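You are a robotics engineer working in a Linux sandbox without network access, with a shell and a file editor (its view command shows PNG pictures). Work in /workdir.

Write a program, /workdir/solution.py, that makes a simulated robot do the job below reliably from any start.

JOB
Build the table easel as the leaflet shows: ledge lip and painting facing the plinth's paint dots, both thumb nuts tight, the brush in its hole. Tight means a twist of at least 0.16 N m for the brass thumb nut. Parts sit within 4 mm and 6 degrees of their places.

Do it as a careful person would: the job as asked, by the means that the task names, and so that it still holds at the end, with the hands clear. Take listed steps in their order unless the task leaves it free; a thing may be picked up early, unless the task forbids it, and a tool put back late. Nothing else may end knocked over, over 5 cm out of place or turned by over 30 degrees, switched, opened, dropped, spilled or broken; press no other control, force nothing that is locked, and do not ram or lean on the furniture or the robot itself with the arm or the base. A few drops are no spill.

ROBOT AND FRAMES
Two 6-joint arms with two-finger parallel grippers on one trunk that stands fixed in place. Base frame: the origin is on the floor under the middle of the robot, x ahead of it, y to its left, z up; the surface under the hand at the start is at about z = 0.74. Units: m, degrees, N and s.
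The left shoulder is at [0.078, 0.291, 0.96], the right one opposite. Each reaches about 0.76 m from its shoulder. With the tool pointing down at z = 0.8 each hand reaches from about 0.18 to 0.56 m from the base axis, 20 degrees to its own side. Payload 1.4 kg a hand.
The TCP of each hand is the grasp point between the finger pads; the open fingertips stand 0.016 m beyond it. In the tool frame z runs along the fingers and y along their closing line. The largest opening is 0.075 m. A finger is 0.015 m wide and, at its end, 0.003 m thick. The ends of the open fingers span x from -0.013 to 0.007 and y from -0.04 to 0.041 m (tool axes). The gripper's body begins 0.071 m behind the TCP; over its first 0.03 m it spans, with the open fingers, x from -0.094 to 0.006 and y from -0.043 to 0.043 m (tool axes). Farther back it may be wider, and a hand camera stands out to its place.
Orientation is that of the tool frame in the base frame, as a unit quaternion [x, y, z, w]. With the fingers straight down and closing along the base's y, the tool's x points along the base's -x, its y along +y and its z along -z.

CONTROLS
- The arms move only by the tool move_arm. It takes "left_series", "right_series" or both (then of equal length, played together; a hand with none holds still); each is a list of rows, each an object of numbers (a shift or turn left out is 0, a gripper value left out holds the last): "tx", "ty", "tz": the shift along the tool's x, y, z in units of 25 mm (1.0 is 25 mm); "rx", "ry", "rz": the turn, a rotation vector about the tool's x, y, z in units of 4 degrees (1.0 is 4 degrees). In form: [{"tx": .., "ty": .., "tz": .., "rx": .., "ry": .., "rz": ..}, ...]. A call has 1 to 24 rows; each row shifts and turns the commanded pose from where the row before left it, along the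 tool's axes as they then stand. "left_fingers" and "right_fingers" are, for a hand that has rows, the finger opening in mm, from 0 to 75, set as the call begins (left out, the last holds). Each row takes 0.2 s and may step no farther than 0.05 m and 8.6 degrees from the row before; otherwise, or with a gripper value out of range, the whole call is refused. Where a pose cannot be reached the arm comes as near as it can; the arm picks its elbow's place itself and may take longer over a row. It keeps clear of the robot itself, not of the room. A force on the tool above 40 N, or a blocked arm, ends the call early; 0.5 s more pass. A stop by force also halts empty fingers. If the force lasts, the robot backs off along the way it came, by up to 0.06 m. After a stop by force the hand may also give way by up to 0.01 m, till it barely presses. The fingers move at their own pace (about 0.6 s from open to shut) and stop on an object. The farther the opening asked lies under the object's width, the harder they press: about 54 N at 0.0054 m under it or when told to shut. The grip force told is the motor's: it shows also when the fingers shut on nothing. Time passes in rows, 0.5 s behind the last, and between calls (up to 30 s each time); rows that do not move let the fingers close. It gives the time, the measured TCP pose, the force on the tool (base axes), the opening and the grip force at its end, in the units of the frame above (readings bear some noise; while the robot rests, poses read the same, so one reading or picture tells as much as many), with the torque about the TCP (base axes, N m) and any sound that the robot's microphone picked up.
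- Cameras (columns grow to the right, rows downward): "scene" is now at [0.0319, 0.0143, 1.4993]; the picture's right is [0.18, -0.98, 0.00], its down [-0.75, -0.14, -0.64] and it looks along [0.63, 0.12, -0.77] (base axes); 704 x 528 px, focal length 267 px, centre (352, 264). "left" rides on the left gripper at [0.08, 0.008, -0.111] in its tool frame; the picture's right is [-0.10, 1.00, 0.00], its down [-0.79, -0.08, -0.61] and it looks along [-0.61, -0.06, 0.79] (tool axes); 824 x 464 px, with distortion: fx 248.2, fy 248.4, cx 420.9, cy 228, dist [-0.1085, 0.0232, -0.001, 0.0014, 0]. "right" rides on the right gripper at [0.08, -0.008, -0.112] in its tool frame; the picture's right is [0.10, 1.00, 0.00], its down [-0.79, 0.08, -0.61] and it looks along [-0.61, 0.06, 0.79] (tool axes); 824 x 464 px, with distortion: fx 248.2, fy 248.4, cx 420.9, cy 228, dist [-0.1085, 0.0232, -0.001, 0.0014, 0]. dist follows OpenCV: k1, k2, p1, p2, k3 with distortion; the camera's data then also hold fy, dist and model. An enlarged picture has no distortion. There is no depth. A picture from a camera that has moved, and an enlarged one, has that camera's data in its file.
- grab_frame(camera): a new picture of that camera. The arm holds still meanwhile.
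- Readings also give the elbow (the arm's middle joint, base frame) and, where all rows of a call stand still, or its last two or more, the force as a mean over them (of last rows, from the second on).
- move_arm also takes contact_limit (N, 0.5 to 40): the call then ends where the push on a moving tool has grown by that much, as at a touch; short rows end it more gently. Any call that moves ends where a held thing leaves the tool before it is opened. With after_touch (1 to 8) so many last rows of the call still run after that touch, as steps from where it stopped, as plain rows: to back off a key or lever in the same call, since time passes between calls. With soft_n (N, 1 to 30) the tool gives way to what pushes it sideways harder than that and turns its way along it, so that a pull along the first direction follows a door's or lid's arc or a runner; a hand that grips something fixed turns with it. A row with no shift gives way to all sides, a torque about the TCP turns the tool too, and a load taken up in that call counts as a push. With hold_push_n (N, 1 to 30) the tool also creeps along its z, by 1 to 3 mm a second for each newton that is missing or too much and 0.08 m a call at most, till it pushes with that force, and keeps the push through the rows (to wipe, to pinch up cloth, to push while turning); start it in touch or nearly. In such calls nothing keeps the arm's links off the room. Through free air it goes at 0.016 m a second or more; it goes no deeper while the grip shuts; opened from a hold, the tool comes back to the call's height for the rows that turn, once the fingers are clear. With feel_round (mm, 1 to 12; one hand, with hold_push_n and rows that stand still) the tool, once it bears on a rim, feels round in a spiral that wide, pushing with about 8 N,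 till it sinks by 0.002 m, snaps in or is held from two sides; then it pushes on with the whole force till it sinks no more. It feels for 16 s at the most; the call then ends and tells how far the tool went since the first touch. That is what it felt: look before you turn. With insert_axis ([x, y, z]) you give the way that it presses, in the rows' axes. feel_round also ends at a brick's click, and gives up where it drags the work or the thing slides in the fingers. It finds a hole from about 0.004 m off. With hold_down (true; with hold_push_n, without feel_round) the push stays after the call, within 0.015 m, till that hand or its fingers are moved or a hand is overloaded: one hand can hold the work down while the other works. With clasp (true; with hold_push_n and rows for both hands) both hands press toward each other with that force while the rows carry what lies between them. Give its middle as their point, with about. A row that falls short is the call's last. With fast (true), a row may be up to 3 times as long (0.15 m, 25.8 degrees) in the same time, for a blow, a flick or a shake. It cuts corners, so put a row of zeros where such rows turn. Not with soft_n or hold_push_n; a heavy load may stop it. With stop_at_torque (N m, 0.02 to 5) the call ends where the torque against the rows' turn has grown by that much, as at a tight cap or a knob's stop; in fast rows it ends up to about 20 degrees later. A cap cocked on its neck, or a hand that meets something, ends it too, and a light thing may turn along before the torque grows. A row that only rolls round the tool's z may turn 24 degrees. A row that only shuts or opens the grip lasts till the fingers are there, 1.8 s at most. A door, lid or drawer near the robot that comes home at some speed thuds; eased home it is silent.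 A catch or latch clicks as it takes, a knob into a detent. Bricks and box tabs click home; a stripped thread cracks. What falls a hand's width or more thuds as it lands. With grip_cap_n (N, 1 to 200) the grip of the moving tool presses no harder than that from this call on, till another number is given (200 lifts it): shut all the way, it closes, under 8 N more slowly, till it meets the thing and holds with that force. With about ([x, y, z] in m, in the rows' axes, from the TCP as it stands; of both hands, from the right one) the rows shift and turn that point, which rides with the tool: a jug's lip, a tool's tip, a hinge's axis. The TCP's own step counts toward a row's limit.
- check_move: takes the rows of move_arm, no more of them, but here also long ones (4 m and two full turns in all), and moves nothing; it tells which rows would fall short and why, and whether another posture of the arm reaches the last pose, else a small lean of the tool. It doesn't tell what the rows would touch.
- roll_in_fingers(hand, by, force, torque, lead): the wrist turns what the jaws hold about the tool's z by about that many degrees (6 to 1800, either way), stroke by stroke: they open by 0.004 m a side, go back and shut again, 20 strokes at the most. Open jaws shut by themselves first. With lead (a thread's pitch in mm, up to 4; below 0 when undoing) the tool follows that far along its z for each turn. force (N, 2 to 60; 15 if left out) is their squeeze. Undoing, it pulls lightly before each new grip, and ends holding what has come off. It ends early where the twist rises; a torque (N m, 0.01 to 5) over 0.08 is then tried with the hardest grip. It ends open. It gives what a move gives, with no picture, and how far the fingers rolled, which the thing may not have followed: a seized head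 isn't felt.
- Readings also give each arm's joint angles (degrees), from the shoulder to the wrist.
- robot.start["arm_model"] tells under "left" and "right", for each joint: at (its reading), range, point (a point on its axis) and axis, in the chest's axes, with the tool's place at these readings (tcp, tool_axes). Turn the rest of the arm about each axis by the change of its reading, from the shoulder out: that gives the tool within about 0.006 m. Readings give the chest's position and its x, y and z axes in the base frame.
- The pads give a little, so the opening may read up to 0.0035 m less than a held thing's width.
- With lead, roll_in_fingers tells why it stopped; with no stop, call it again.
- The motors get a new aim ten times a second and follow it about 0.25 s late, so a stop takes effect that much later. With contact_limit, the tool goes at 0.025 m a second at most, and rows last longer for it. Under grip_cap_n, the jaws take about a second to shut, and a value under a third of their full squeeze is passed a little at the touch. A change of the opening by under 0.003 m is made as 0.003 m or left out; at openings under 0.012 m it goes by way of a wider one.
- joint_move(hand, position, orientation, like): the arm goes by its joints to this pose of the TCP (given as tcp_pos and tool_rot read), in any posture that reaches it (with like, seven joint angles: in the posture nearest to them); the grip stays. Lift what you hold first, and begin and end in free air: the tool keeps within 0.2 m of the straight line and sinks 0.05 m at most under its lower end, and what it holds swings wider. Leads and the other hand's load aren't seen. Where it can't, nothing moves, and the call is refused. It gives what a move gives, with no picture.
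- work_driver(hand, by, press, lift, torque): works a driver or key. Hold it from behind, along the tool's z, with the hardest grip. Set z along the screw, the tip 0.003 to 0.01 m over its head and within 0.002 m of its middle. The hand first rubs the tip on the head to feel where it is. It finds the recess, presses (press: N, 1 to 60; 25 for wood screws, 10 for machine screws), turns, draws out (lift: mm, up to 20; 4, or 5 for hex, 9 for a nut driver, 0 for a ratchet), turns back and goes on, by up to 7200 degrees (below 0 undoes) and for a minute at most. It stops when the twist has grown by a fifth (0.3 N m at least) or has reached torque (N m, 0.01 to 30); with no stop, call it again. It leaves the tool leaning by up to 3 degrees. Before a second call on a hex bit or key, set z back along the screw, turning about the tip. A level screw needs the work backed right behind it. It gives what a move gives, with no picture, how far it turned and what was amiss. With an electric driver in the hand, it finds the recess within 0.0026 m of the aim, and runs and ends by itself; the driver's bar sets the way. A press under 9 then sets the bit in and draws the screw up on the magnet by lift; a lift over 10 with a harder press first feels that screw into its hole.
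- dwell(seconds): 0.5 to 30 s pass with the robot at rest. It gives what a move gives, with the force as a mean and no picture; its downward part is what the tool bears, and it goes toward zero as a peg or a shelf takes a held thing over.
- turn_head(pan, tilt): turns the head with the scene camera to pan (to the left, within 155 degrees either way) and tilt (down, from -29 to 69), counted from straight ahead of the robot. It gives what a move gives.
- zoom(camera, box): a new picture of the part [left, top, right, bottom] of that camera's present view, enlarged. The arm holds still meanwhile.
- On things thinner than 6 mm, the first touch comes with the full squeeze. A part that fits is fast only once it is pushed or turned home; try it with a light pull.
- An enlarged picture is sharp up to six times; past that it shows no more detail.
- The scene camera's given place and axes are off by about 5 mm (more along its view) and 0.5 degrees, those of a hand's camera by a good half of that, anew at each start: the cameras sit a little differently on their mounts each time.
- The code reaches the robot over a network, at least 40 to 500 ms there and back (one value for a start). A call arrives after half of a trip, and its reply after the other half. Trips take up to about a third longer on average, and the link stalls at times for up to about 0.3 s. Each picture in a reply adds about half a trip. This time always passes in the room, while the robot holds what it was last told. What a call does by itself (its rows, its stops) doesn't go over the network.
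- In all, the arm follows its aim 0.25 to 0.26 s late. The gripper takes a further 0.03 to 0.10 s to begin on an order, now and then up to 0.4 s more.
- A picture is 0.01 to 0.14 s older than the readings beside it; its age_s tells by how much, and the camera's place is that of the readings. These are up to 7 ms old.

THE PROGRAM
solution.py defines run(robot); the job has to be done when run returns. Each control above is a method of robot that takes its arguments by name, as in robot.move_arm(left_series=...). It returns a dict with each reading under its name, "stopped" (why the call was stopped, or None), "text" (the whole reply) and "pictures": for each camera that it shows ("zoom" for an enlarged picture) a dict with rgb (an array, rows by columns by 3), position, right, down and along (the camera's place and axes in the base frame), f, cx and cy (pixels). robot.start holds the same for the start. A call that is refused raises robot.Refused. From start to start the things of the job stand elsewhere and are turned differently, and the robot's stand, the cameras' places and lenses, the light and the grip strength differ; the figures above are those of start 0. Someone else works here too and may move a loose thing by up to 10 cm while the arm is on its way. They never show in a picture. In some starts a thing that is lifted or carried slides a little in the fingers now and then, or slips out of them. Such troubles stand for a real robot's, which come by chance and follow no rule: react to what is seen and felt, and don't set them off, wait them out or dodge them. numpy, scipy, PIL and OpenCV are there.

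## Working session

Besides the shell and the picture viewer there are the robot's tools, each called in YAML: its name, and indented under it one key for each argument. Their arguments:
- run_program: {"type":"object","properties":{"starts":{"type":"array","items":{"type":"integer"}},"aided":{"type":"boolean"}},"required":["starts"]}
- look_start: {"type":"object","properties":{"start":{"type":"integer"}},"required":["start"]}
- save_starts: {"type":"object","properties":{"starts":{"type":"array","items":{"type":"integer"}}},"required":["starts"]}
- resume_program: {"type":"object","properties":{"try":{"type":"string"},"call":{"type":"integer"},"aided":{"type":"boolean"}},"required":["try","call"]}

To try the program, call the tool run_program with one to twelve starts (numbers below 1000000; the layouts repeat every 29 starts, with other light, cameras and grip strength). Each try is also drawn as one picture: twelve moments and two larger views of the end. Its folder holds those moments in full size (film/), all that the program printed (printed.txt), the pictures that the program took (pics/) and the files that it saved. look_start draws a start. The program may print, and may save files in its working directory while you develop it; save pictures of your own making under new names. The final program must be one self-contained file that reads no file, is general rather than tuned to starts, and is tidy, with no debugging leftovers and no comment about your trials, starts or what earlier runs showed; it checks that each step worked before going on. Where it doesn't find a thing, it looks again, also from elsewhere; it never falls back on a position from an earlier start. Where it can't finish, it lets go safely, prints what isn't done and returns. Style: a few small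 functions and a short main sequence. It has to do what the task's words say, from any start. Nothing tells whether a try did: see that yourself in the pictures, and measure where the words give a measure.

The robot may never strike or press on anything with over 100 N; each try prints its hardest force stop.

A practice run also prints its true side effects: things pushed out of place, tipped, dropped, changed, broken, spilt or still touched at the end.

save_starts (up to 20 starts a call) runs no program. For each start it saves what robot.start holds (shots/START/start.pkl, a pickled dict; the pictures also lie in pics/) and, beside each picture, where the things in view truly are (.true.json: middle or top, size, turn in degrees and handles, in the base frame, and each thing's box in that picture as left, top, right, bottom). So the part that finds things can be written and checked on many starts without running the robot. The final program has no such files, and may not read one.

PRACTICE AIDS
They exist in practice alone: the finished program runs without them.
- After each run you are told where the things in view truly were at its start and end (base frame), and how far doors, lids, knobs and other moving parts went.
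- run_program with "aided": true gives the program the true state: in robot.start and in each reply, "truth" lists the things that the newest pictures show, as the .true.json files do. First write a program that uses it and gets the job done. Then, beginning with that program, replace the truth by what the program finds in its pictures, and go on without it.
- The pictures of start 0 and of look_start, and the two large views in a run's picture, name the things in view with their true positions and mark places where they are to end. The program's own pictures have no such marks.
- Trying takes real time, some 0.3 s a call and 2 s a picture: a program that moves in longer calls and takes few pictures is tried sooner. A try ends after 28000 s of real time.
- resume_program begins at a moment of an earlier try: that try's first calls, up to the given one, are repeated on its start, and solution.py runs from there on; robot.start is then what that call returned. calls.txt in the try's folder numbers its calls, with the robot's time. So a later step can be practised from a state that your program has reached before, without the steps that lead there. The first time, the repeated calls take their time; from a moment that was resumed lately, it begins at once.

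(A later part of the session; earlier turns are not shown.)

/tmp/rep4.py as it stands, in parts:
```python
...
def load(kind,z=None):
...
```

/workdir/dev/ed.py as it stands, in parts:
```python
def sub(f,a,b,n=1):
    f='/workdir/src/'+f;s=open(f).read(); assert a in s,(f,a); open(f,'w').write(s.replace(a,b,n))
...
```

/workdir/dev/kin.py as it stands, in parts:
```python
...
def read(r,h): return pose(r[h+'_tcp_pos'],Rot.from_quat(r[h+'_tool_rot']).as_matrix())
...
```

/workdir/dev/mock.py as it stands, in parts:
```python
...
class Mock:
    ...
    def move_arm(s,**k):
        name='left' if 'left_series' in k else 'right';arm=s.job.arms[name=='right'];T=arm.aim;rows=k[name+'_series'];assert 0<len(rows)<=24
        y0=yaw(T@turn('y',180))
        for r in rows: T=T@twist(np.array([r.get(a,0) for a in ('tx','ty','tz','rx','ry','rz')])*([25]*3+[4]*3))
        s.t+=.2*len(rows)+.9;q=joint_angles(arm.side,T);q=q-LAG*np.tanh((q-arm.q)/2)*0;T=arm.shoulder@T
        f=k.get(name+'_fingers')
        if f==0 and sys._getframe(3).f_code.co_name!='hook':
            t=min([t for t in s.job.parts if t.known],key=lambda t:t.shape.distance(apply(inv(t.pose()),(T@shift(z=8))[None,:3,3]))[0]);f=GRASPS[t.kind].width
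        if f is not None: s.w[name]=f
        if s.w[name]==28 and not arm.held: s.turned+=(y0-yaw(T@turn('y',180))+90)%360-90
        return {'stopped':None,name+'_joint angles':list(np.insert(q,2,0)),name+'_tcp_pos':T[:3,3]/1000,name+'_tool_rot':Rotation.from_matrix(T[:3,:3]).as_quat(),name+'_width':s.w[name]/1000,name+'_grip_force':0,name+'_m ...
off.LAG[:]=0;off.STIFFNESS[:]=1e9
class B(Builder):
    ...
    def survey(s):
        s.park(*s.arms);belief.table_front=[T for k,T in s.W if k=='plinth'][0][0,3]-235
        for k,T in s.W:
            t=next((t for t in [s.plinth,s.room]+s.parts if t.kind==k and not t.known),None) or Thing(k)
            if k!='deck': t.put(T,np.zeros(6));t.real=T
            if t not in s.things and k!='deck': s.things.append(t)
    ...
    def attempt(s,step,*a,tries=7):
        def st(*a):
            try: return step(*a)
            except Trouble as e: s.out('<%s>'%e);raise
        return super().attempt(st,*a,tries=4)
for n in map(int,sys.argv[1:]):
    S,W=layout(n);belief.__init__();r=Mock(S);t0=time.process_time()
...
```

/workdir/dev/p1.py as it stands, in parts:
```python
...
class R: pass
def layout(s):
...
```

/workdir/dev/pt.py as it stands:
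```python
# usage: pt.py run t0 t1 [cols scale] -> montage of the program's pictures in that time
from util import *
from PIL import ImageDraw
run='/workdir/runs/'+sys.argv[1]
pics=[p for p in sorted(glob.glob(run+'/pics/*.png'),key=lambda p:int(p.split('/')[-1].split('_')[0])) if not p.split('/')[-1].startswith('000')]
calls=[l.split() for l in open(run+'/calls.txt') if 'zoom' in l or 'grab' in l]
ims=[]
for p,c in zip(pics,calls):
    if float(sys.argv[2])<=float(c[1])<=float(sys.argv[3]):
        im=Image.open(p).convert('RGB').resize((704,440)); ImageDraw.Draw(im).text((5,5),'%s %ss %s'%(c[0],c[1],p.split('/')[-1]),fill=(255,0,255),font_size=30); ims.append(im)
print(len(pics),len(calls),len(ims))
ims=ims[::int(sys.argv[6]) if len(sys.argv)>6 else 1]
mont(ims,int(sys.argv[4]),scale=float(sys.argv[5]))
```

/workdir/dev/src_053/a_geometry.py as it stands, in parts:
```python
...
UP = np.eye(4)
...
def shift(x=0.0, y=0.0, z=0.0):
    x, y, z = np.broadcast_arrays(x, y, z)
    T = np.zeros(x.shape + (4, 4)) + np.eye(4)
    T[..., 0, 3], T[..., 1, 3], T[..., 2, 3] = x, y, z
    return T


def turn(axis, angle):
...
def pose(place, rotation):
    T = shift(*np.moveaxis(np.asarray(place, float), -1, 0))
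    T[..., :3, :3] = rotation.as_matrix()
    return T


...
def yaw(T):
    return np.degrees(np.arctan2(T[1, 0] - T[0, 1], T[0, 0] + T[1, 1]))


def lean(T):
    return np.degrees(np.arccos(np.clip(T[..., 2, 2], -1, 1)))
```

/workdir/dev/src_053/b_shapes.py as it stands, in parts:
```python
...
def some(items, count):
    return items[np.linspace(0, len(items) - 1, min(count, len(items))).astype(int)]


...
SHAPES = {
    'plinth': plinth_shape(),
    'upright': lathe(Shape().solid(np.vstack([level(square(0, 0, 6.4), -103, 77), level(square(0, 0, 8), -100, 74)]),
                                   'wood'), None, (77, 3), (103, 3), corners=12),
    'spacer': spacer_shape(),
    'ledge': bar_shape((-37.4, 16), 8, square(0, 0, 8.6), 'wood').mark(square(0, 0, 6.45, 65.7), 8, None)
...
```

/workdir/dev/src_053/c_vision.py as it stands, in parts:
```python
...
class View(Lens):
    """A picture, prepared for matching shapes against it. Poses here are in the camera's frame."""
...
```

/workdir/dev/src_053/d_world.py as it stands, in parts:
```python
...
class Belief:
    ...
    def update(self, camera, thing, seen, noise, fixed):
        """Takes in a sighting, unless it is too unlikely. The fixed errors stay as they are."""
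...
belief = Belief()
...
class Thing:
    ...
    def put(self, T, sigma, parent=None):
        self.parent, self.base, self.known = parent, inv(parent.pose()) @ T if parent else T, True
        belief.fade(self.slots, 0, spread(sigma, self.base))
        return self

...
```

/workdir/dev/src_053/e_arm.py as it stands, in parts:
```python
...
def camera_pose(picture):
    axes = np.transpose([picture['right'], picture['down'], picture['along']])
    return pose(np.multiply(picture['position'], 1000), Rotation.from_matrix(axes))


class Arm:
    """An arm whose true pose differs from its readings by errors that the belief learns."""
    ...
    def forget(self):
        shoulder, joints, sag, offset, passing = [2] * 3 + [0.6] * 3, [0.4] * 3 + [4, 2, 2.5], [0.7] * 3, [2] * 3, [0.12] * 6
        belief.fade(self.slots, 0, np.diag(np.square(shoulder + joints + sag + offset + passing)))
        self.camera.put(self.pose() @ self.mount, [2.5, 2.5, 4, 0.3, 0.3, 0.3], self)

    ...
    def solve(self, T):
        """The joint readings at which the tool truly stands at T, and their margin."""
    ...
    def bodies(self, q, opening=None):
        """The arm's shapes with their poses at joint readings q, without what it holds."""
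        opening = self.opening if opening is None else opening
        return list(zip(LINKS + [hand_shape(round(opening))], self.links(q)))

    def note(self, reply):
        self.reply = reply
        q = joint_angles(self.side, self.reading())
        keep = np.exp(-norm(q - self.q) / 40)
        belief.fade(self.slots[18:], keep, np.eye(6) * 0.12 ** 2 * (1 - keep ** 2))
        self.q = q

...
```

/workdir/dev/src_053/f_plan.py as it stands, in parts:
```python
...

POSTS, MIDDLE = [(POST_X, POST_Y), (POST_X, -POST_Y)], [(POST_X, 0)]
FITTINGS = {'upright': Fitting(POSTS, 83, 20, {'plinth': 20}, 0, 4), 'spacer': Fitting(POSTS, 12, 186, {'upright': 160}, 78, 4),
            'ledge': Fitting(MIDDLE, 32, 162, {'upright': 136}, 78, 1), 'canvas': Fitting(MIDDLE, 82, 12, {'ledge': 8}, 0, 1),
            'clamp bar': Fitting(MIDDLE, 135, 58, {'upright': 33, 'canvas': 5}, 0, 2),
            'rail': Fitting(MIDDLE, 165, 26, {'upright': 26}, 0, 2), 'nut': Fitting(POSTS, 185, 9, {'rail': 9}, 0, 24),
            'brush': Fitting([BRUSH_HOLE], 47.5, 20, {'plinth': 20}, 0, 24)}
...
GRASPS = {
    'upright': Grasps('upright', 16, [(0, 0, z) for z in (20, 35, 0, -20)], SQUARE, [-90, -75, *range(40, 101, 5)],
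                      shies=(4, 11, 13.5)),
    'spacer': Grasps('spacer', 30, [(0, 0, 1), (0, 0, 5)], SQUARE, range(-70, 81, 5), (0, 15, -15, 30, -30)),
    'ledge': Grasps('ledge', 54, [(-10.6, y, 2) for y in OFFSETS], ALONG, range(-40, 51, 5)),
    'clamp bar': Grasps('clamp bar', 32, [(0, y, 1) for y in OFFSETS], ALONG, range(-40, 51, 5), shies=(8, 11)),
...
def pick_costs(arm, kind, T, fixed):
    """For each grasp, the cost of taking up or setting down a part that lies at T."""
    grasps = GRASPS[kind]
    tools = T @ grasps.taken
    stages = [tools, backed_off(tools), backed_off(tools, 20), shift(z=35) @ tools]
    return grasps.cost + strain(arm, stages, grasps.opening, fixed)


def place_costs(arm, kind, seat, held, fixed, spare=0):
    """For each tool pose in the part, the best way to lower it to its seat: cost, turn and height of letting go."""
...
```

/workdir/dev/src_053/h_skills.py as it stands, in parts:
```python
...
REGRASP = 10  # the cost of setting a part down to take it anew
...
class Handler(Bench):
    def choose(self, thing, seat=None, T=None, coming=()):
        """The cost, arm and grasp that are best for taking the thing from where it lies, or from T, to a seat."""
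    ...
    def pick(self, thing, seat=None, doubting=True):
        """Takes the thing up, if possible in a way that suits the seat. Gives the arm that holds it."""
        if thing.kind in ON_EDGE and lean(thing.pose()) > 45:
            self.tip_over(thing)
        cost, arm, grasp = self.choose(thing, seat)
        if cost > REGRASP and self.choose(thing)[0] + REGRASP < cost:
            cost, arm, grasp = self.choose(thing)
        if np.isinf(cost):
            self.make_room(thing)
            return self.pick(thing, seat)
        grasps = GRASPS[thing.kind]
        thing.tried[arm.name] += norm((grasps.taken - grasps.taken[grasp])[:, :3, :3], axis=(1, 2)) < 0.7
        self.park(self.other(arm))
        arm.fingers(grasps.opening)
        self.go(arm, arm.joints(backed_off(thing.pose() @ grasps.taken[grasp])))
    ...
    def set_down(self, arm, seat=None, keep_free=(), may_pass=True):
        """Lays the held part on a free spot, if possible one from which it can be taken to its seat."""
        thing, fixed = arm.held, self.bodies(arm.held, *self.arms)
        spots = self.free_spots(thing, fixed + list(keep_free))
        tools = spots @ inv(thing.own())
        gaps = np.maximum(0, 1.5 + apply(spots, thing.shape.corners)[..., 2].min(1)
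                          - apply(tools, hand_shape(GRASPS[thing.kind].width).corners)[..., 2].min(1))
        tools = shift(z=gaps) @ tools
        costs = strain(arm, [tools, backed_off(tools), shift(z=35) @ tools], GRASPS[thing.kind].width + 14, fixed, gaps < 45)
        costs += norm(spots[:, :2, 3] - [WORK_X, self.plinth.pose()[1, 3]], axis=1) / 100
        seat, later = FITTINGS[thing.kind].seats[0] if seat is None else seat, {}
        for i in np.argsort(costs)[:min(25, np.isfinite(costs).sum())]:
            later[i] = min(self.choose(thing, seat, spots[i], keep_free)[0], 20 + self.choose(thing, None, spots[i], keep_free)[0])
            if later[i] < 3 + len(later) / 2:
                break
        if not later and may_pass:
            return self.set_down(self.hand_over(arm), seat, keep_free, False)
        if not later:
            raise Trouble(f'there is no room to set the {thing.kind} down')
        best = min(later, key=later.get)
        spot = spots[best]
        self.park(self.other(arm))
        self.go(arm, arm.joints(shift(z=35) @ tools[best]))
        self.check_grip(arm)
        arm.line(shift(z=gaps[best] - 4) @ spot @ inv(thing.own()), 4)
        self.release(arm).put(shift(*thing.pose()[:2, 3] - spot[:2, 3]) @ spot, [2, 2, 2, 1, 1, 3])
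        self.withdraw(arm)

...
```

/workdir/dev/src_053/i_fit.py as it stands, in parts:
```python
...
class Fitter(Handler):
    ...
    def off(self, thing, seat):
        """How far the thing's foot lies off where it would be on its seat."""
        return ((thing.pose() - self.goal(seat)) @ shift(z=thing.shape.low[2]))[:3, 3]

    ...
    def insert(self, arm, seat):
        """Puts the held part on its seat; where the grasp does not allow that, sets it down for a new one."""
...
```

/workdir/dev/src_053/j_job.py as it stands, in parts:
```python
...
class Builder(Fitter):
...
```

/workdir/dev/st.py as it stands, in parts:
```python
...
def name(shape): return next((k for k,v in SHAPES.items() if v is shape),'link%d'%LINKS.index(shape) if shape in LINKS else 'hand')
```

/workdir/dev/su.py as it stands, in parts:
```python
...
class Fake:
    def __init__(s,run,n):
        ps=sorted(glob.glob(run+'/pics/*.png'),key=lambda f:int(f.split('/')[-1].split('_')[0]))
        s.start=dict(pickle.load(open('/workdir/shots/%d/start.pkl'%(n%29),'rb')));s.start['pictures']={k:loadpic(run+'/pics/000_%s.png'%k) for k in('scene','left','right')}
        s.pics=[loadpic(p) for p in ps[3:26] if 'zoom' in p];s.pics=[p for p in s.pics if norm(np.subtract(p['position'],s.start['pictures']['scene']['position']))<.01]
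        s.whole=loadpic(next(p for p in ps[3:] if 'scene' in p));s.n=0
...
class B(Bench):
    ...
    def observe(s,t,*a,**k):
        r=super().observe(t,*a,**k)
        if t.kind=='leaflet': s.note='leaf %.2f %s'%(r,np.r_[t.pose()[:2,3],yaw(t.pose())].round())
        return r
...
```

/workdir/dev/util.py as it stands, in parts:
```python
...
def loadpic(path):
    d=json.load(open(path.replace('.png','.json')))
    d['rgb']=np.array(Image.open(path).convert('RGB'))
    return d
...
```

View /tmp/m1.png

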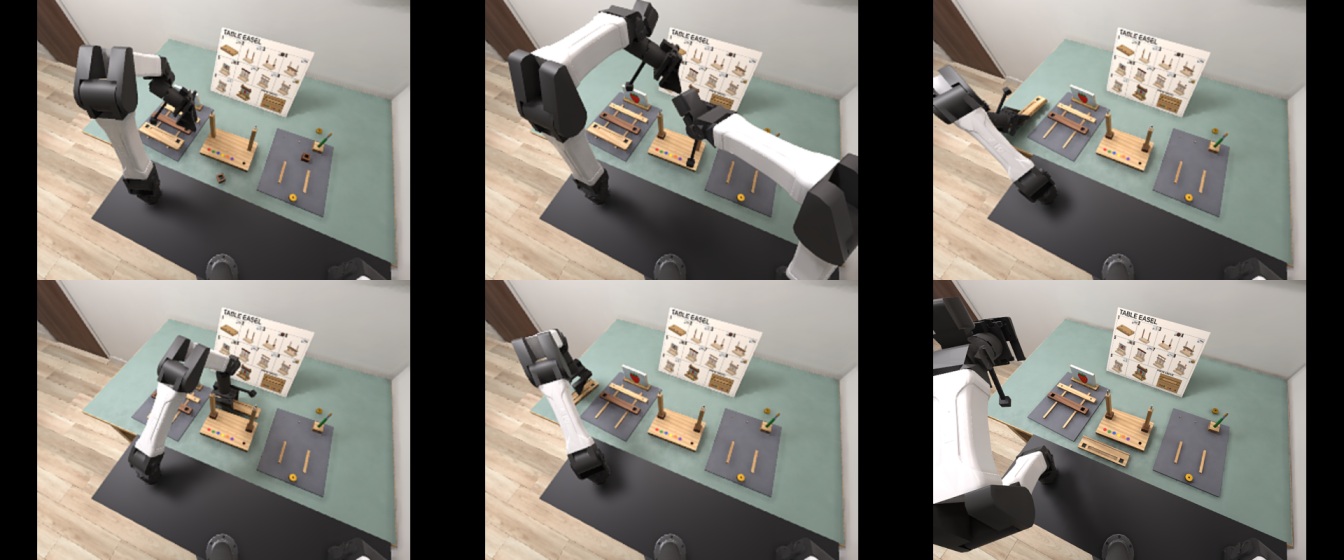

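```bash
cd /workdir/dev; export OMP_NUM_THREADS=1 OPENBLAS_NUM_THREADS=1; grep -n "'ledge': Fitting\|'spacer': Fitting" src_048/f_plan.py; grep -n "fitting.slide\|\.slide" src_048/*.py ../src/*.py | cut -c1-170; cat > t323.py <<'E'
from p1 import *
S,W=layout(4); r=R(); r.start=S; arms=[Arm(r,h) for h in('left','right')]
F=FITTINGS['ledge']; F.slide=130
for o4 in (0,-4,4):
  for a in arms: belief.x[a.slots[9]]=o4
  for y in (145,95,45,-5):
    line=''
    for x in (345,355,365,372,382):
        P=shift(x,y,766); fixed=[(SHAPES['plinth'],P),(SHAPES['deck'],UP),(SHAPES['room'],shift(425,y,740))]+[(SHAPES[k],P@s) for k in('upright','spacer') for s in FITTINGS[k].seats]
        out=[]
        for a in arms:
            c,_,low=place_costs(a,'ledge',P@F.seats[0],GRASPS['ledge'].held,fixed)
            ok=np.isfinite(c); out.append('%s%3d/%-2d'%(a.name[0],low[ok].min(),(ok&(low<=78)).sum()) if ok.any() else a.name[0]+'  -   ')
        line+=' | %d %s'%(x,' '.join(out))
    print('o4',o4,'y',y,line,flush=True)
E
time python3 t323.py
```

```text
76:FITTINGS = {'upright': Fitting(POSTS, 83, 20, {'plinth': 20}, 0, 4), 'spacer': Fitting(POSTS, 12, 186, {'upright': 160}, 110, 4),
77:            'ledge': Fitting(MIDDLE, 32, 162, {'upright': 136}, 100, 1), 'canvas': Fitting(MIDDLE, 82, 12, {'ledge': 8}, 0, 1),
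src_048/f_plan.py:71:        self.seats, self.depth, self.mouths, self.slide = [shift(*p, height) for p in places], depth, mouths, slide
src_048/f_plan.py:164:    cost = np.where(lowest <= fitting.slide, cost + lowest / 25 + 3 * (lowest > 78), np.inf)
src_048/i_fit.py:125:            if stalls > 1 and now < FITTINGS[arm.held.kind].slide / 2:
src_048/i_fit.py:165:            if fitting.slide:
../src/f_plan.py:71:        self.seats, self.depth, self.mouths, self.slide = [shift(*p, height) for p in places], depth, mouths, slide
../src/f_plan.py:164:    cost = np.where(lowest <= fitting.slide, cost + lowest / 25, np.inf)
../src/i_fit.py:129:            if stalls > 1 and now < FITTINGS[arm.held.kind].slide / 2:
../src/i_fit.py:182:            if fitting.slide:
o4 0 y 145  | 345 l 23/43 r 47/9  | 355 l 23/43 r 47/8  | 365 l 23/42 r 59/7  | 372 l 23/43 r 59/6  | 382 l 23/41 r 59/6 
o4 0 y 95  | 345 l 23/35 r 35/18 | 355 l 23/35 r 35/16 | 365 l 23/34 r 35/15 | 372 l 23/34 r 47/13 | 382 l 23/35 r 47/11
o4 0 y 45  | 345 l 23/33 r 35/26 | 355 l 23/33 r 35/25 | 365 l 23/32 r 35/23 | 372 l 23/32 r 35/22 | 382 l 23/31 r 35/21
o4 0 y -5  | 345 l 23/31 r 23/31 | 355 l 35/30 r 23/31 | 365 l 35/29 r 35/30 | 372 l 35/28 r 35/29 | 382 l 35/26 r 35/27
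o4 -4 y 145  | 345 l 23/40 r 59/7  | 355 l 23/39 r 59/7  | 365 l 23/38 r 59/6  | 372 l 23/37 r 59/4  | 382 l 23/36 r 59/4 
o4 -4 y 95  | 345 l 23/33 r 35/16 | 355 l 23/32 r 47/13 | 365 l 23/32 r 47/12 | 372 l 23/31 r 47/11 | 382 l 35/31 r 47/9 
o4 -4 y 45  | 345 l 23/31 r 35/22 | 355 l 35/30 r 35/21 | 365 l 35/29 r 35/20 | 372 l 35/29 r 35/18 | 382 l 35/26 r 35/17
o4 -4 y -5  | 345 l 35/27 r 35/29 | 355 l 35/25 r 35/27 | 365 l 35/24 r 35/25 | 372 l 35/24 r 35/24 | 382 l 35/21 r 35/22
o4 4 y 145  | 345 l 23/40 r 47/9  | 355 l 23/42 r 47/8  | 365 l 23/42 r 59/7  | 372 l 23/42 r 59/6  | 382 l 23/40 r 59/6 
o4 4 y 95  | 345 l 23/35 r 35/18 | 355 l 23/35 r 35/16 | 365 l 23/34 r 35/15 | 372 l 23/34 r 47/13 | 382 l 23/34 r 47/11
o4 4 y 45  | 345 l 23/33 r 35/26 | 355 l 23/33 r 35/25 | 365 l 23/32 r 35/23 | 372 l 23/32 r 35/23 | 382 l 23/31 r 35/21
o4 4 y -5  | 345 l 23/31 r 23/31 | 355 l 35/30 r 23/31 | 365 l 35/29 r 35/30 | 372 l 35/28 r 35/29 | 382 l 35/26 r 35/27
real	0m20.600s
user	0m20.249s
sys	0m0.160s
```

```bash
cd /workdir/dev; export OMP_NUM_THREADS=1 OPENBLAS_NUM_THREADS=1; awk '$2>330 && $2<720' ../runs/053_start323/calls.txt | awk '{printf "%d%s ",$2,substr($4,1,1)}'; echo; python3 pt.py 053_start323 555 720 6 0.36 1; cp /tmp/m.png /tmp/m1.png; cat > t323b.py <<'E'
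import sys; sys.argv=sys.argv[:1]
exec(open('su.py').read().split('bad=0')[0])
run='/workdir/runs/053_start323'
for k in range(2):
    belief.__init__(); b=B(Fake(run,323)); b.survey()
    print(b.note,[(t.kind,t.pose()[:3,3].round().tolist(),round(yaw(t.pose()))) for t in b.things if t.known])
print([(k,T[:3,3].round().tolist(),round(yaw(T))) for k,T in layout(4)[1] if k=='leaflet'])
E
python3 t323b.py
```

```text
331m 333m 334z 334z 344m 345m 351m 355m 355z 357m 358z 360m 362m 364m 366m 367z 368z 373m 376m 377z 382m 382z 387m 388z 388z 389z 391m 393m 394z 394z 395z 398m 400m 400z 401z 404m 409m 411m 412z 412z 415m 418m 420m 423m 426m 428m 431m 432m 433m 436m 436z 442m 444m 449m 449z 452m 452z 454m 455m 458m 458z 459z 465m 466z 471m 472z 472z 474m 476m 477z 478z 480m 483m 485m 485z 486z 489m 489z 490z 493m 495m 498m 500m 503m 505m 506m 508m 511m 511z 518m 519m 525m 525z 527m 528z 530m 532m 534m 535z 536z 543m 546m 547z 551m 552m 553m 556m 558m 560m 560z 563m 563z 566m 567m 570m 570z 571z 579m 583m 584z 587m 589m 590m 593m 595m 598m 602m 602z 606m 606z 609m 611m 614m 614z 615z 618m 619z 622m 624m 625m 628m 630m 631m 632z 635m 636z 639m 641m 643m 645m 648m 648z 649z 656m 660m 660z 664m 665m 667m 669m 671m 675m 679m 680z 683m 683z 686m 688m 690m 692m 695m 695z 696z 699m 699z 703m 704m 705m 708m 710m 711m 712z 715m 715z 718m 
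215 215 22
leaf 0.85 [761. 164.  -2.] [('plinth', [423.0, 147.0, 766.0], 0), ('deck', [0.0, 0.0, 0.0], 0), ('canvas', [524.0, 431.0, 798.0], -5), ('brush', [526.0, -215.0, 815.0], 78), ('clamp bar', [379.0, 444.0, 763.0], 175), ('ledge', [309.0, 448.0, 762.0], -5), ('rail', [449.0, 437.0, 760.0], 175), ('upright', [324.0, -157.0, 764.0], 0), ('upright', [384.0, -156.0, 764.0], 0), ('spacer', [454.0, -172.0, 760.0], -90), ('spacer', [229.0, 127.0, 753.0], 136), ('nut', [266.0, -159.0, 757.0], 34), ('nut', [622.0, -207.0, 748.0], -97), ('room', [423.0, 147.0, 740.0], 0), ('bar board', [524.0, 432.0, 740.0], -5), ('upright board', [525.0, -214.0, 740.0], 0), ('leaflet', [761.0, 163.0, 740.0], -2)]
leaf 0.85 [761. 164.  -2.] [('plinth', [423.0, 146.0, 766.0], 0), ('deck', [0.0, 0.0, 0.0], 0), ('canvas', [524.0, 431.0, 798.0], -5), ('brush', [525.0, -215.0, 815.0], -31), ('clamp bar', [380.0, 445.0, 763.0], -5), ('ledge', [310.0, 450.0, 762.0], -5), ('rail', [449.0, 439.0, 760.0], 175), ('upright', [324.0, -156.0, 764.0], 0), ('upright', [384.0, -156.0, 764.0], 0), ('spacer', [454.0, -172.0, 760.0], 0), ('spacer', [229.0, 126.0, 753.0], 136), ('nut', [265.0, -159.0, 757.0], 49), ('nut', [622.0, -207.0, 748.0], 145), ('room', [423.0, 147.0, 740.0], 0), ('bar board', [525.0, 432.0, 740.0], -5), ('upright board', [524.0, -214.0, 740.0], 0), ('leaflet', [761.0, 163.0, 740.0], -2)]
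[('leaflet', [735.0, 145.0, 740.0], 0)]
```

View /tmp/m1.png

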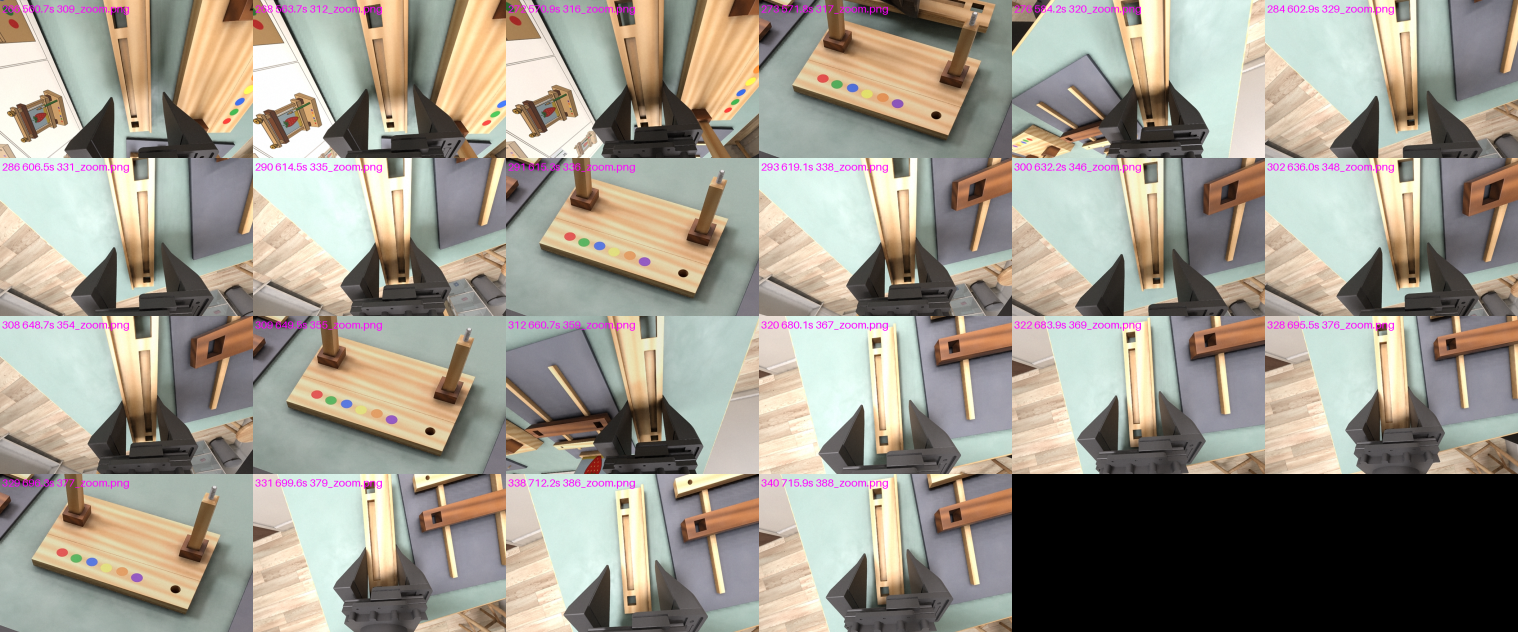

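```bash
cd /workdir/dev; export OMP_NUM_THREADS=1 OPENBLAS_NUM_THREADS=1; cat > t323c.py <<'E'
import sys; sys.argv=sys.argv[:1]
exec(open('su.py').read().split('bad=0')[0])
run='/workdir/runs/053_start323'
b=B(Fake(run,323)); b.survey()
class R0: start=pickle.load(open('/workdir/shots/4/start.pkl','rb'))
pics=[p for p in sorted(glob.glob(run+'/pics/*.png'),key=lambda p:int(p.split('/')[-1].split('_')[0])) if not p.split('/')[-1].startswith('000')]
calls=[l.split() for l in open(run+'/calls.txt') if 'zoom' in l or 'grab' in l]
for a in b.arms: a.mount=Arm(R0,a.name).mount; a.forget()
for p,c in zip(pics,calls):
    n=p.split('/')[-1][4:-4]
    if float(c[1])<150 and n in('left','right'):
        a=b.arms[n=='right']; pic=loadpic(p); T=camera_pose(pic)@inv(a.mount)
        a.note({n+'_tcp_pos':T[:3,3]/1000,n+'_tool_rot':Rotation.from_matrix(T[:3,:3]).as_quat()})
        print(c[1],n,'%.2f'%b.observe(b.plinth,View(pic,a.camera),.55,10),end='; ')
print()
for a in b.arms: print(a.name,belief.x[a.slots][:18].round(1))
P=shift(369,145,766)@turn('z',0.5); b.plinth.put(P,np.zeros(6))
for k in ('upright','spacer'):
    for t,s in zip([t for t in b.parts if t.kind==k],FITTINGS[k].seats): t.put(P@s,[.5]*6,b.plinth).seat=s
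F=FITTINGS['ledge']; F.slide=130; G=GRASPS['ledge']; ledge=b.parts[3]
for a in b.arms:
    fixed=b.bodies(ledge,*b.arms); c,_,low=place_costs(a,'ledge',P@F.seats[0],G.held,fixed); ok=np.isfinite(c)
    print(a.name,ok.sum(),(ok&(low<=78)).sum(),[(int(180-lean(G.held[i])),int(G.held[i][1,3]),int(low[i]),round(c[i],1)) for i in np.argsort(c)[:min(8,ok.sum())]])
    print('  top room',a.solve(shift(z=177)@P@F.seats[0]@G.held)[1].max())
pickle.dump([belief.x[a.slots] for a in b.arms],open('/tmp/cal323.pkl','wb'))
E
time python3 t323c.py
```

```text
57.1 left 0.88; 64.7 left 0.88; 71.6 left 0.99; 79.3 left 0.86; 85.0 left 0.97; 91.3 left 0.93; 96.1 left 0.99; 103.2 left 0.79; 123.3 right 0.94; 131.2 right 0.83; 137.0 right 0.85; 141.6 right 0.70; 146.7 right 0.88; 
left [ 0.1  0.3 -0.3  0.1 -0.7  0.2 -0.1  0.   0.4 -8.6 -0.5  3.8  0.3  0.4  0.2  0.4  1.  -0. ]
right [-0.3 -0.2 -0.  -0.3 -0.2  0.1  0.1 -0.   0.  -0.1 -0.3 -0.8 -0.1  0.   0.1 -0.3 -0.2 -0. ]
left 65 28 [(25, 18, 47, np.float64(2.2)), (20, 32, 35, np.float64(2.2)), (30, 19, 47, np.float64(2.4)), (30, 3, 59, np.float64(2.5)), (20, 2, 47, np.float64(2.5)), (35, 4, 59, np.float64(2.5)), (20, 17, 47, np.float64(2.6)), (25, -11, 59, np.float64(2.7))]
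  top room 24.31588192921567
right 17 6 [(40, -5, 59, np.float64(2.9)), (40, 9, 70, np.float64(3.2)), (45, 9, 70, np.float64(3.7)), (50, 8, 70, np.float64(3.7)), (45, -5, 59, np.float64(3.8)), (40, -20, 94, np.float64(4.0)), (50, 23, 94, np.float64(4.1)), (35, -19, 70, np.float64(4.2))]
  top room 29.981737474103475
real	0m32.671s
user	0m32.361s
sys	0m0.243s
```

```bash
cd /workdir/dev; export OMP_NUM_THREADS=1 OPENBLAS_NUM_THREADS=1; python3 pt.py 053_start323 0 56 7 0.3 1; cp /tmp/m.png /tmp/m1.png; python3 pt.py 053_start323 150 560 10 0.22 1; cp /tmp/m.png /tmp/m2.png
```

```text
215 215 19
215 215 74
```

View /tmp/m1.png

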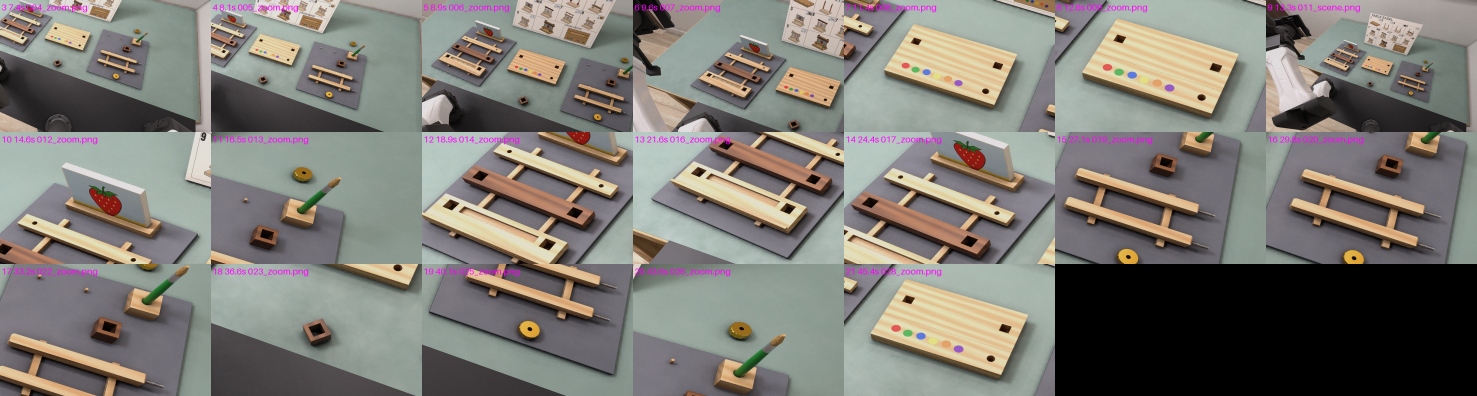

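View /tmp/m2.png

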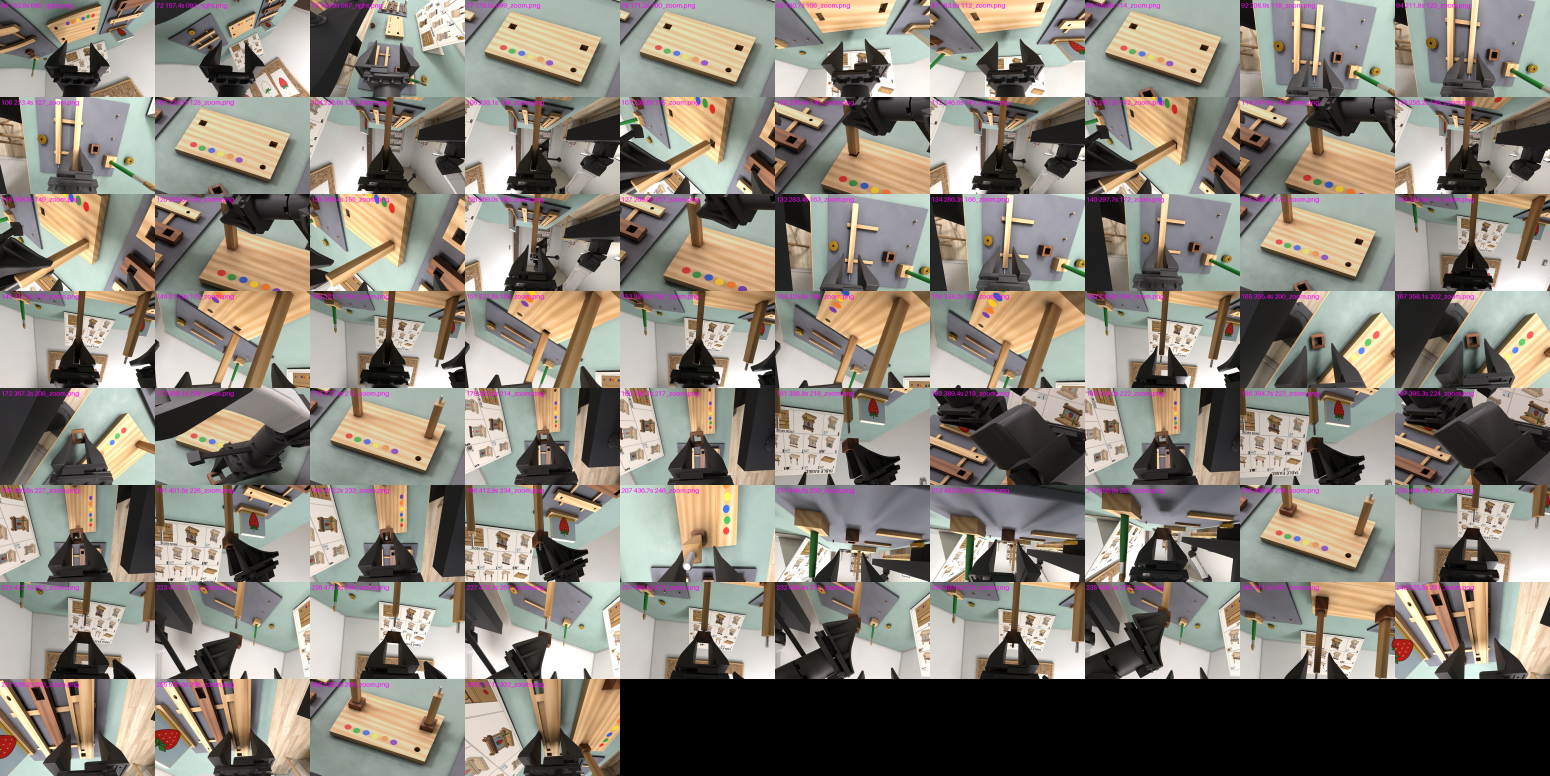

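```bash
cd /workdir/dev; export OMP_NUM_THREADS=1 OPENBLAS_NUM_THREADS=1; cat > t323d.py <<'E'
import sys; sys.argv=sys.argv[:1]
exec(open('su.py').read().split('bad=0')[0])
run='/workdir/runs/053_start323'
b=B(Fake(run,323)); b.survey()
for a,x in zip(b.arms,pickle.load(open('/tmp/cal323.pkl','rb'))): belief.x[a.slots]=x
h=Handler.__new__(Handler); vars(h).update(vars(b))
F=FITTINGS['ledge']; G=GRASPS['ledge']; ledge=b.parts[3]; a=b.arms[0]; home=ledge.pose()
for o4 in (-8.6,-10):
  belief.x[a.slots[9]]=o4
  for x,z in ((369,766),(372,767),(380,766)):
    P=shift(x,145,z)@turn('z',0.5); b.plinth.put(P,np.zeros(6))
    for k in ('upright','spacer'):
        for t,s in zip([t for t in b.parts if t.kind==k],FITTINGS[k].seats): t.put(P@s,[.5]*6,b.plinth).seat=s
    fixed=b.bodies(ledge,*b.arms)
    c,arm,g=h.choose(ledge,F.seats[0]); print(o4,x,'choose %.1f'%c,arm.name,int(180-lean(G.held[g])),G.held[g][:3,3].round(),G.held[g][:3,0].round(1),'plain %.1f'%h.choose(ledge)[0])
    for d in (UP,shift(z=-2),shift(z=2),turn('y',3),turn('y',-3),turn('x',2),turn('x',-2)):
        print('    ',[round(float(v[0]),1) for v in place_costs(arm,'ledge',P@F.seats[0],(G.held[g]@d)[None],fixed,-2)[::2]],end='')
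    print()
E
(O4=-8.6 timeout 150 python3 mock.py 4 > /tmp/mk.txt 2>&1 &); python3 t323d.py; sleep 15; cut -c1-900 /tmp/mk.txt
```

```text
-8.6 369 choose 5.5 left 10 [-11. -29.  10.] [-0.  -1.   0.2] plain 0.0
     [4.2, 59.0]     [4.3, 59.0]     [4.2, 59.0]     [inf, 82.6]     [3.9, 11.8]     [4.3, 59.0]     [4.2, 59.0]
-8.6 372 choose 5.5 left 10 [-11. -29.  10.] [-0.  -1.   0.2] plain 0.0
     [4.2, 59.0]     [4.2, 59.0]     [4.2, 59.0]     [inf, 82.6]     [3.9, 11.8]     [4.3, 59.0]     [4.2, 59.0]
-8.6 380 choose 5.4 left 10 [-11. -29.  10.] [-0.  -1.   0.2] plain 0.0
     [4.2, 59.0]     [4.2, 59.0]     [4.2, 59.0]     [inf, 82.6]     [3.8, 11.8]     [4.2, 59.0]     [4.5, 59.0]
-10 369 choose 5.6 left 10 [-11. -29.  10.] [-0.  -1.   0.2] plain 0.0
     [4.2, 59.0]     [4.3, 59.0]     [4.2, 59.0]     [inf, 82.6]     [3.9, 11.8]     [4.3, 59.0]     [inf, inf]
-10 372 choose 5.7 left 10 [-11. -29.  10.] [-0.  -1.   0.2] plain 0.0
     [4.2, 59.0]     [4.2, 59.0]     [4.2, 59.0]     [inf, 82.6]     [3.9, 11.8]     [4.3, 59.0]     [inf, inf]
-10 380 choose inf left 24 [-11.  -3.   9.] [-0.   0.9  0.4] plain 0.0
     [inf, inf]     [inf, inf]     [inf, inf]     [inf, inf]     [inf, inf]     [inf, inf]     [inf, inf]
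```

```bash
cd /workdir/dev; export OMP_NUM_THREADS=1 OPENBLAS_NUM_THREADS=1; cut -c1-700 /tmp/mk.txt; cat > t323e.py <<'E'
from p1 import *
S,W=layout(4); r=R(); r.start=S; arms=[Arm(r,h) for h in('left','right')]
for a,x in zip(arms,pickle.load(open('/tmp/cal323.pkl','rb'))): belief.x[a.slots]=x
F=FITTINGS['ledge']; F.slide=130; G=GRASPS['ledge']; a=arms[0]; y=145
home=[T for k,T in W if k=='ledge'][0]; others=[(SHAPES[k],T) for k,T in W if k in('bar board','clamp bar','rail','canvas','deck','room')]
for o4 in (-8.6,-10,-11.5):
    belief.x[a.slots[9]]=o4; pk=np.isfinite(pick_costs(a,'ledge',home,others))
    for x in (335,350,369,380):
        P=shift(x,y,766); fixed=[(SHAPES['plinth'],P)]+others+[(SHAPES[k],P@s) for k in('upright','spacer') for s in FITTINGS[k].seats]
        c,_,low=place_costs(a,'ledge',P@F.seats[0],G.held,fixed); ok=np.isfinite(c)
        t=np.round(180-lean(G.held)).astype(int)
        print(o4,x,'place<=78',(ok&(low<=78)).sum(),'tilts',sorted(set(t[ok&(low<=78)].tolist())),'| with pick: <=78',(pk&ok&(low<=78)).sum(),'<=110',(pk&ok&(low<=110)).sum(),'pick tilts',sorted(set(t[pk].tolist()))[-1],flush=True)
E
python3 t323e.py
```

```text
A nut is tightened to 0.30 N m.
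A nut is tightened to 0.46 N m.
The easel is built.
4 [425. 145.]  up:R0.8 up:R0.8 sp:L3.5 sp:L5.3 le:L5.4 ca:Linf down(464,123) ca:L1.1 cl:L0.4 ra:L0.3 nu:L0.5 [l 13 157] nu:R1.7 [l 18 112] br:R0.3 | 777s cpu 53
-8.6 335 place<=78 32 tilts [5, 10, 15, 20, 25, 30, 35, 40, 45, 50] | with pick: <=78 2 <=110 14 pick tilts 50
-8.6 350 place<=78 32 tilts [5, 10, 15, 20, 25, 30, 35, 40, 45, 50] | with pick: <=78 2 <=110 14 pick tilts 50
-8.6 369 place<=78 28 tilts [10, 15, 20, 25, 30, 35, 40, 45, 50] | with pick: <=78 1 <=110 9 pick tilts 50
-8.6 380 place<=78 23 tilts [10, 20, 25, 30, 35, 40, 45, 50] | with pick: <=78 1 <=110 9 pick tilts 50
-10 335 place<=78 31 tilts [5, 10, 15, 20, 25, 30, 35, 40, 45, 50] | with pick: <=78 2 <=110 14 pick tilts 50
-10 350 place<=78 28 tilts [10, 15, 20, 25, 30, 35, 40, 45, 50] | with pick: <=78 1 <=110 9 pick tilts 50
-10 369 place<=78 23 tilts [10, 20, 25, 30, 35, 40, 45, 50] | with pick: <=78 1 <=110 9 pick tilts 50
-10 380 place<=78 17 tilts [25, 30, 35, 40, 45, 50] | with pick: <=78 0 <=110 4 pick tilts 50
-11.5 335 place<=78 28 tilts [10, 15, 20, 25, 30, 35, 40, 45, 50] | with pick: <=78 1 <=110 9 pick tilts 50
-11.5 350 place<=78 23 tilts [10, 20, 25, 30, 35, 40, 45, 50] | with pick: <=78 1 <=110 8 pick tilts 50
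-11.5 369 place<=78 17 tilts [25, 30, 35, 40, 45, 50] | with pick: <=78 0 <=110 4 pick tilts 50
-11.5 380 place<=78 14 tilts [25, 30, 35, 40, 45, 50] | with pick: <=78 0 <=110 2 pick tilts 50
```

```bash
cd /workdir/dev; export OMP_NUM_THREADS=1 OPENBLAS_NUM_THREADS=1; cat > t323f.py <<'E'
import sys
args=sys.argv[1:]
exec(open('mock.py').read().split('for n in map')[0])
o4,x,seed=float(args[0]),float(args[1]),int(args[2]); off.rng=np.random.default_rng(seed)
S,W=layout(4);belief.__init__();r=Mock(S);j=r.job=B(r);j.W=W;j.line='';j.survey()
for a,c in zip(j.arms,pickle.load(open('/tmp/cal323.pkl','rb'))): belief.x[a.slots]=c
belief.x[j.arms[0].slots[9]]=o4
P=shift(x,145,766); j.plinth.put(P,np.zeros(6))
for k in ('upright','spacer'):
    for t,s in zip([t for t in j.parts if t.kind==k],FITTINGS[k].seats): t.put(P@s,[.5]*6,j.plinth).seat=s
t0=time.process_time()
try: Builder.attempt(j,j.fit,'ledge',tries=2); print('done')
except Trouble as e: print('FAILED')
print(args,j.line,'cpu %d'%(time.process_time()-t0))
E
(timeout 100 python3 t323f.py -10 380 1 > /tmp/a1.txt 2>&1 &); timeout 100 python3 t323f.py -11.5 369 2; sleep 3; cat /tmp/a1.txt
```

```text
Setback: the ledge cannot change hands.
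Setback: no grasp brings the ledge to its seat.
FAILED
['-11.5', '369', '2']  le:Linf down(328,649) le:Linf down(346,664) le:Linf down(368,651) le:Linf down(330,656) le:Linf down(524,164) le:Linf down(505,143) cpu 13
```

```bash
cd /workdir/src; export OMP_NUM_THREADS=1 OPENBLAS_NUM_THREADS=1; cat /tmp/a1.txt; python3 - <<'E'
import sys; sys.path.insert(0,'/workdir/dev')
from ed import *
sub('h_skills.py',"""        for i in np.argsort(costs)[:min(25, np.isfinite(costs).sum())]:
            later[i] = min(self.choose(thing, seat, spots[i], keep_free)[0], 20 + self.choose(thing, None, spots[i], keep_free)[0])
            if later[i] < 3 + len(later) / 2:
                break
""","""        order = np.argsort(costs)[:np.isfinite(costs).sum()]
        for i in np.r_[order[:25], some(order[25:], 50)]:
            later[i] = min(self.choose(thing, seat, spots[i], keep_free)[0], 20 + self.choose(thing, None, spots[i], keep_free)[0])
            if later[i] < min(3 + len(later) / 2, 16) or len(later) == 25 and min(later.values()) < 20:
                break
""")
E
cd ../dev; (timeout 100 python3 t323f.py -10 380 1 > /tmp/a1.txt 2>&1 &); timeout 100 python3 t323f.py -11.5 369 2; sleep 5; cat /tmp/a1.txt
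```

```text
Setback: no grasp brings the ledge to its seat.
Setback: no grasp brings the ledge to its seat.
FAILED
['-10', '380', '1']  le:Linf down(340,623) le:Linf down(325,635) le:Linf down(358,656) le:Linf down(267,114) le:Linf down(464,-167) le:Linf down(516,-374) le:Linf down(576,-349) le:Linf down(341,-350) cpu 24
Setback: the ledge cannot change hands.
Setback: no grasp brings the ledge to its seat.
FAILED
['-11.5', '369', '2']  le:Linf down(328,649) le:Linf down(346,664) le:Linf down(368,651) le:Linf down(330,656) le:Linf down(524,164) le:Linf down(505,143) cpu 13
```

```bash
cd /workdir/src; export OMP_NUM_THREADS=1 OPENBLAS_NUM_THREADS=1; cp ../dev/src_053/h_skills.py h_skills.py; python3 - <<'E'
import sys; sys.path.insert(0,'/workdir/dev')
from ed import *
sub('f_plan.py',"{'upright': 136}, 78, 1)","{'upright': 136}, 100, 1)")
sub('f_plan.py',"cost + lowest / 25, np.inf)","cost + lowest / 25 + 3 * (lowest > SHORT_SLIDE), np.inf)")
sub('f_plan.py',"POSTS, MIDDLE = ","SHORT_SLIDE = 78  # a part that slides no farther than this lands softly\nPOSTS, MIDDLE = ")
E
cd ../dev; run(){ timeout 60 python3 t323f.py $@ 2>&1 | tail -2 | tr '\n' ' '; echo; }; (run -10 380 1; run -8.6 369 3; run -12.5 380 5) > /tmp/a1.txt & run -11.5 369 2; run -11.5 380 4; run -10 369 6; wait; cat /tmp/a1.txt
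```

```text
FAILED ['-11.5', '369', '2']  le:Linf down(328,649) le:Linf down(346,664) le:Linf down(368,651) le:Linf down(330,656) le:Linf down(524,164) le:Linf down(505,143) cpu 12 
FAILED ['-11.5', '380', '4']  le:Linf down(336,642) le:Linf down(352,642) le:Linf down(325,661) le:Linf down(349,655) le:Linf down(452,-370) down(452,-370) le:Linf down(323,-373) le:Linf down(553,-371) cpu 17 
done ['-10', '369', '6']  le:L5.6 cpu 2 
FAILED ['-10', '380', '1']  le:Linf down(340,623) le:Linf down(325,635) le:Linf down(358,656) le:Linf down(267,114) le:Linf down(464,-167) le:Linf down(516,-374) le:Linf down(576,-349) le:Linf down(341,-350) cpu 24 
done ['-8.6', '369', '3']  le:L5.4 cpu 2 
FAILED ['-12.5', '380', '5']  le:Linf down(238,136) le:Linf down(395,663) le:Linf down(419,662) le:Linf down(464,-366) down(464,-366) le:Linf down(394,-348) le:Linf down(346,-371) le:Linf down(334,649) down(334,649) le:Linf down(376,655) cpu 23 
```

```bash
cd /workdir/src; export OMP_NUM_THREADS=1 OPENBLAS_NUM_THREADS=1; python3 - <<'E'
import sys; sys.path.insert(0,'/workdir/dev')
from ed import *
sub('f_plan.py',"{'upright': 136}, 100, 1)","{'upright': 136}, 110, 1)")
sub('h_skills.py',"""        if cost > REGRASP and self.choose(thing)[0] + REGRASP < cost:
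""","""        regrasp = REGRASP + 3 * max(np.max(counts) for counts in thing.tried.values())
        if cost > regrasp and self.choose(thing)[0] + regrasp < cost:
""")
E
cd ../dev; run(){ timeout 60 python3 t323f.py $@ 2>&1 | tail -1 | tr '\n' ' '; echo; }; (run -10 380 1; run -8.6 369 3; run -12.5 380 5; run -11.5 372 8) > /tmp/a1.txt & run -11.5 369 2; run -11.5 380 4; run -10 369 6; run -10.5 375 7; wait; cat /tmp/a1.txt
```

```text
['-11.5', '369', '2']  le:L9.2 cpu 2 
['-11.5', '380', '4']  le:L9.8 cpu 2 
['-10', '369', '6']  le:L5.6 cpu 2 
['-10.5', '375', '7']  le:L8.9 cpu 1 
['-10', '380', '1']  le:L8.9 cpu 2 
['-8.6', '369', '3']  le:L5.4 cpu 2 
['-12.5', '380', '5']  le:Linf down(238,136) le:Linf down(395,663) le:Linf down(419,662) le:Linf down(464,-366) down(464,-366) le:Linf down(394,-348) le:Linf down(346,-371) le:Linf down(334,649) down(334,649) le:Linf down(376,655) cpu 24 
['-11.5', '372', '8']  le:L9.3 cpu 2 
```

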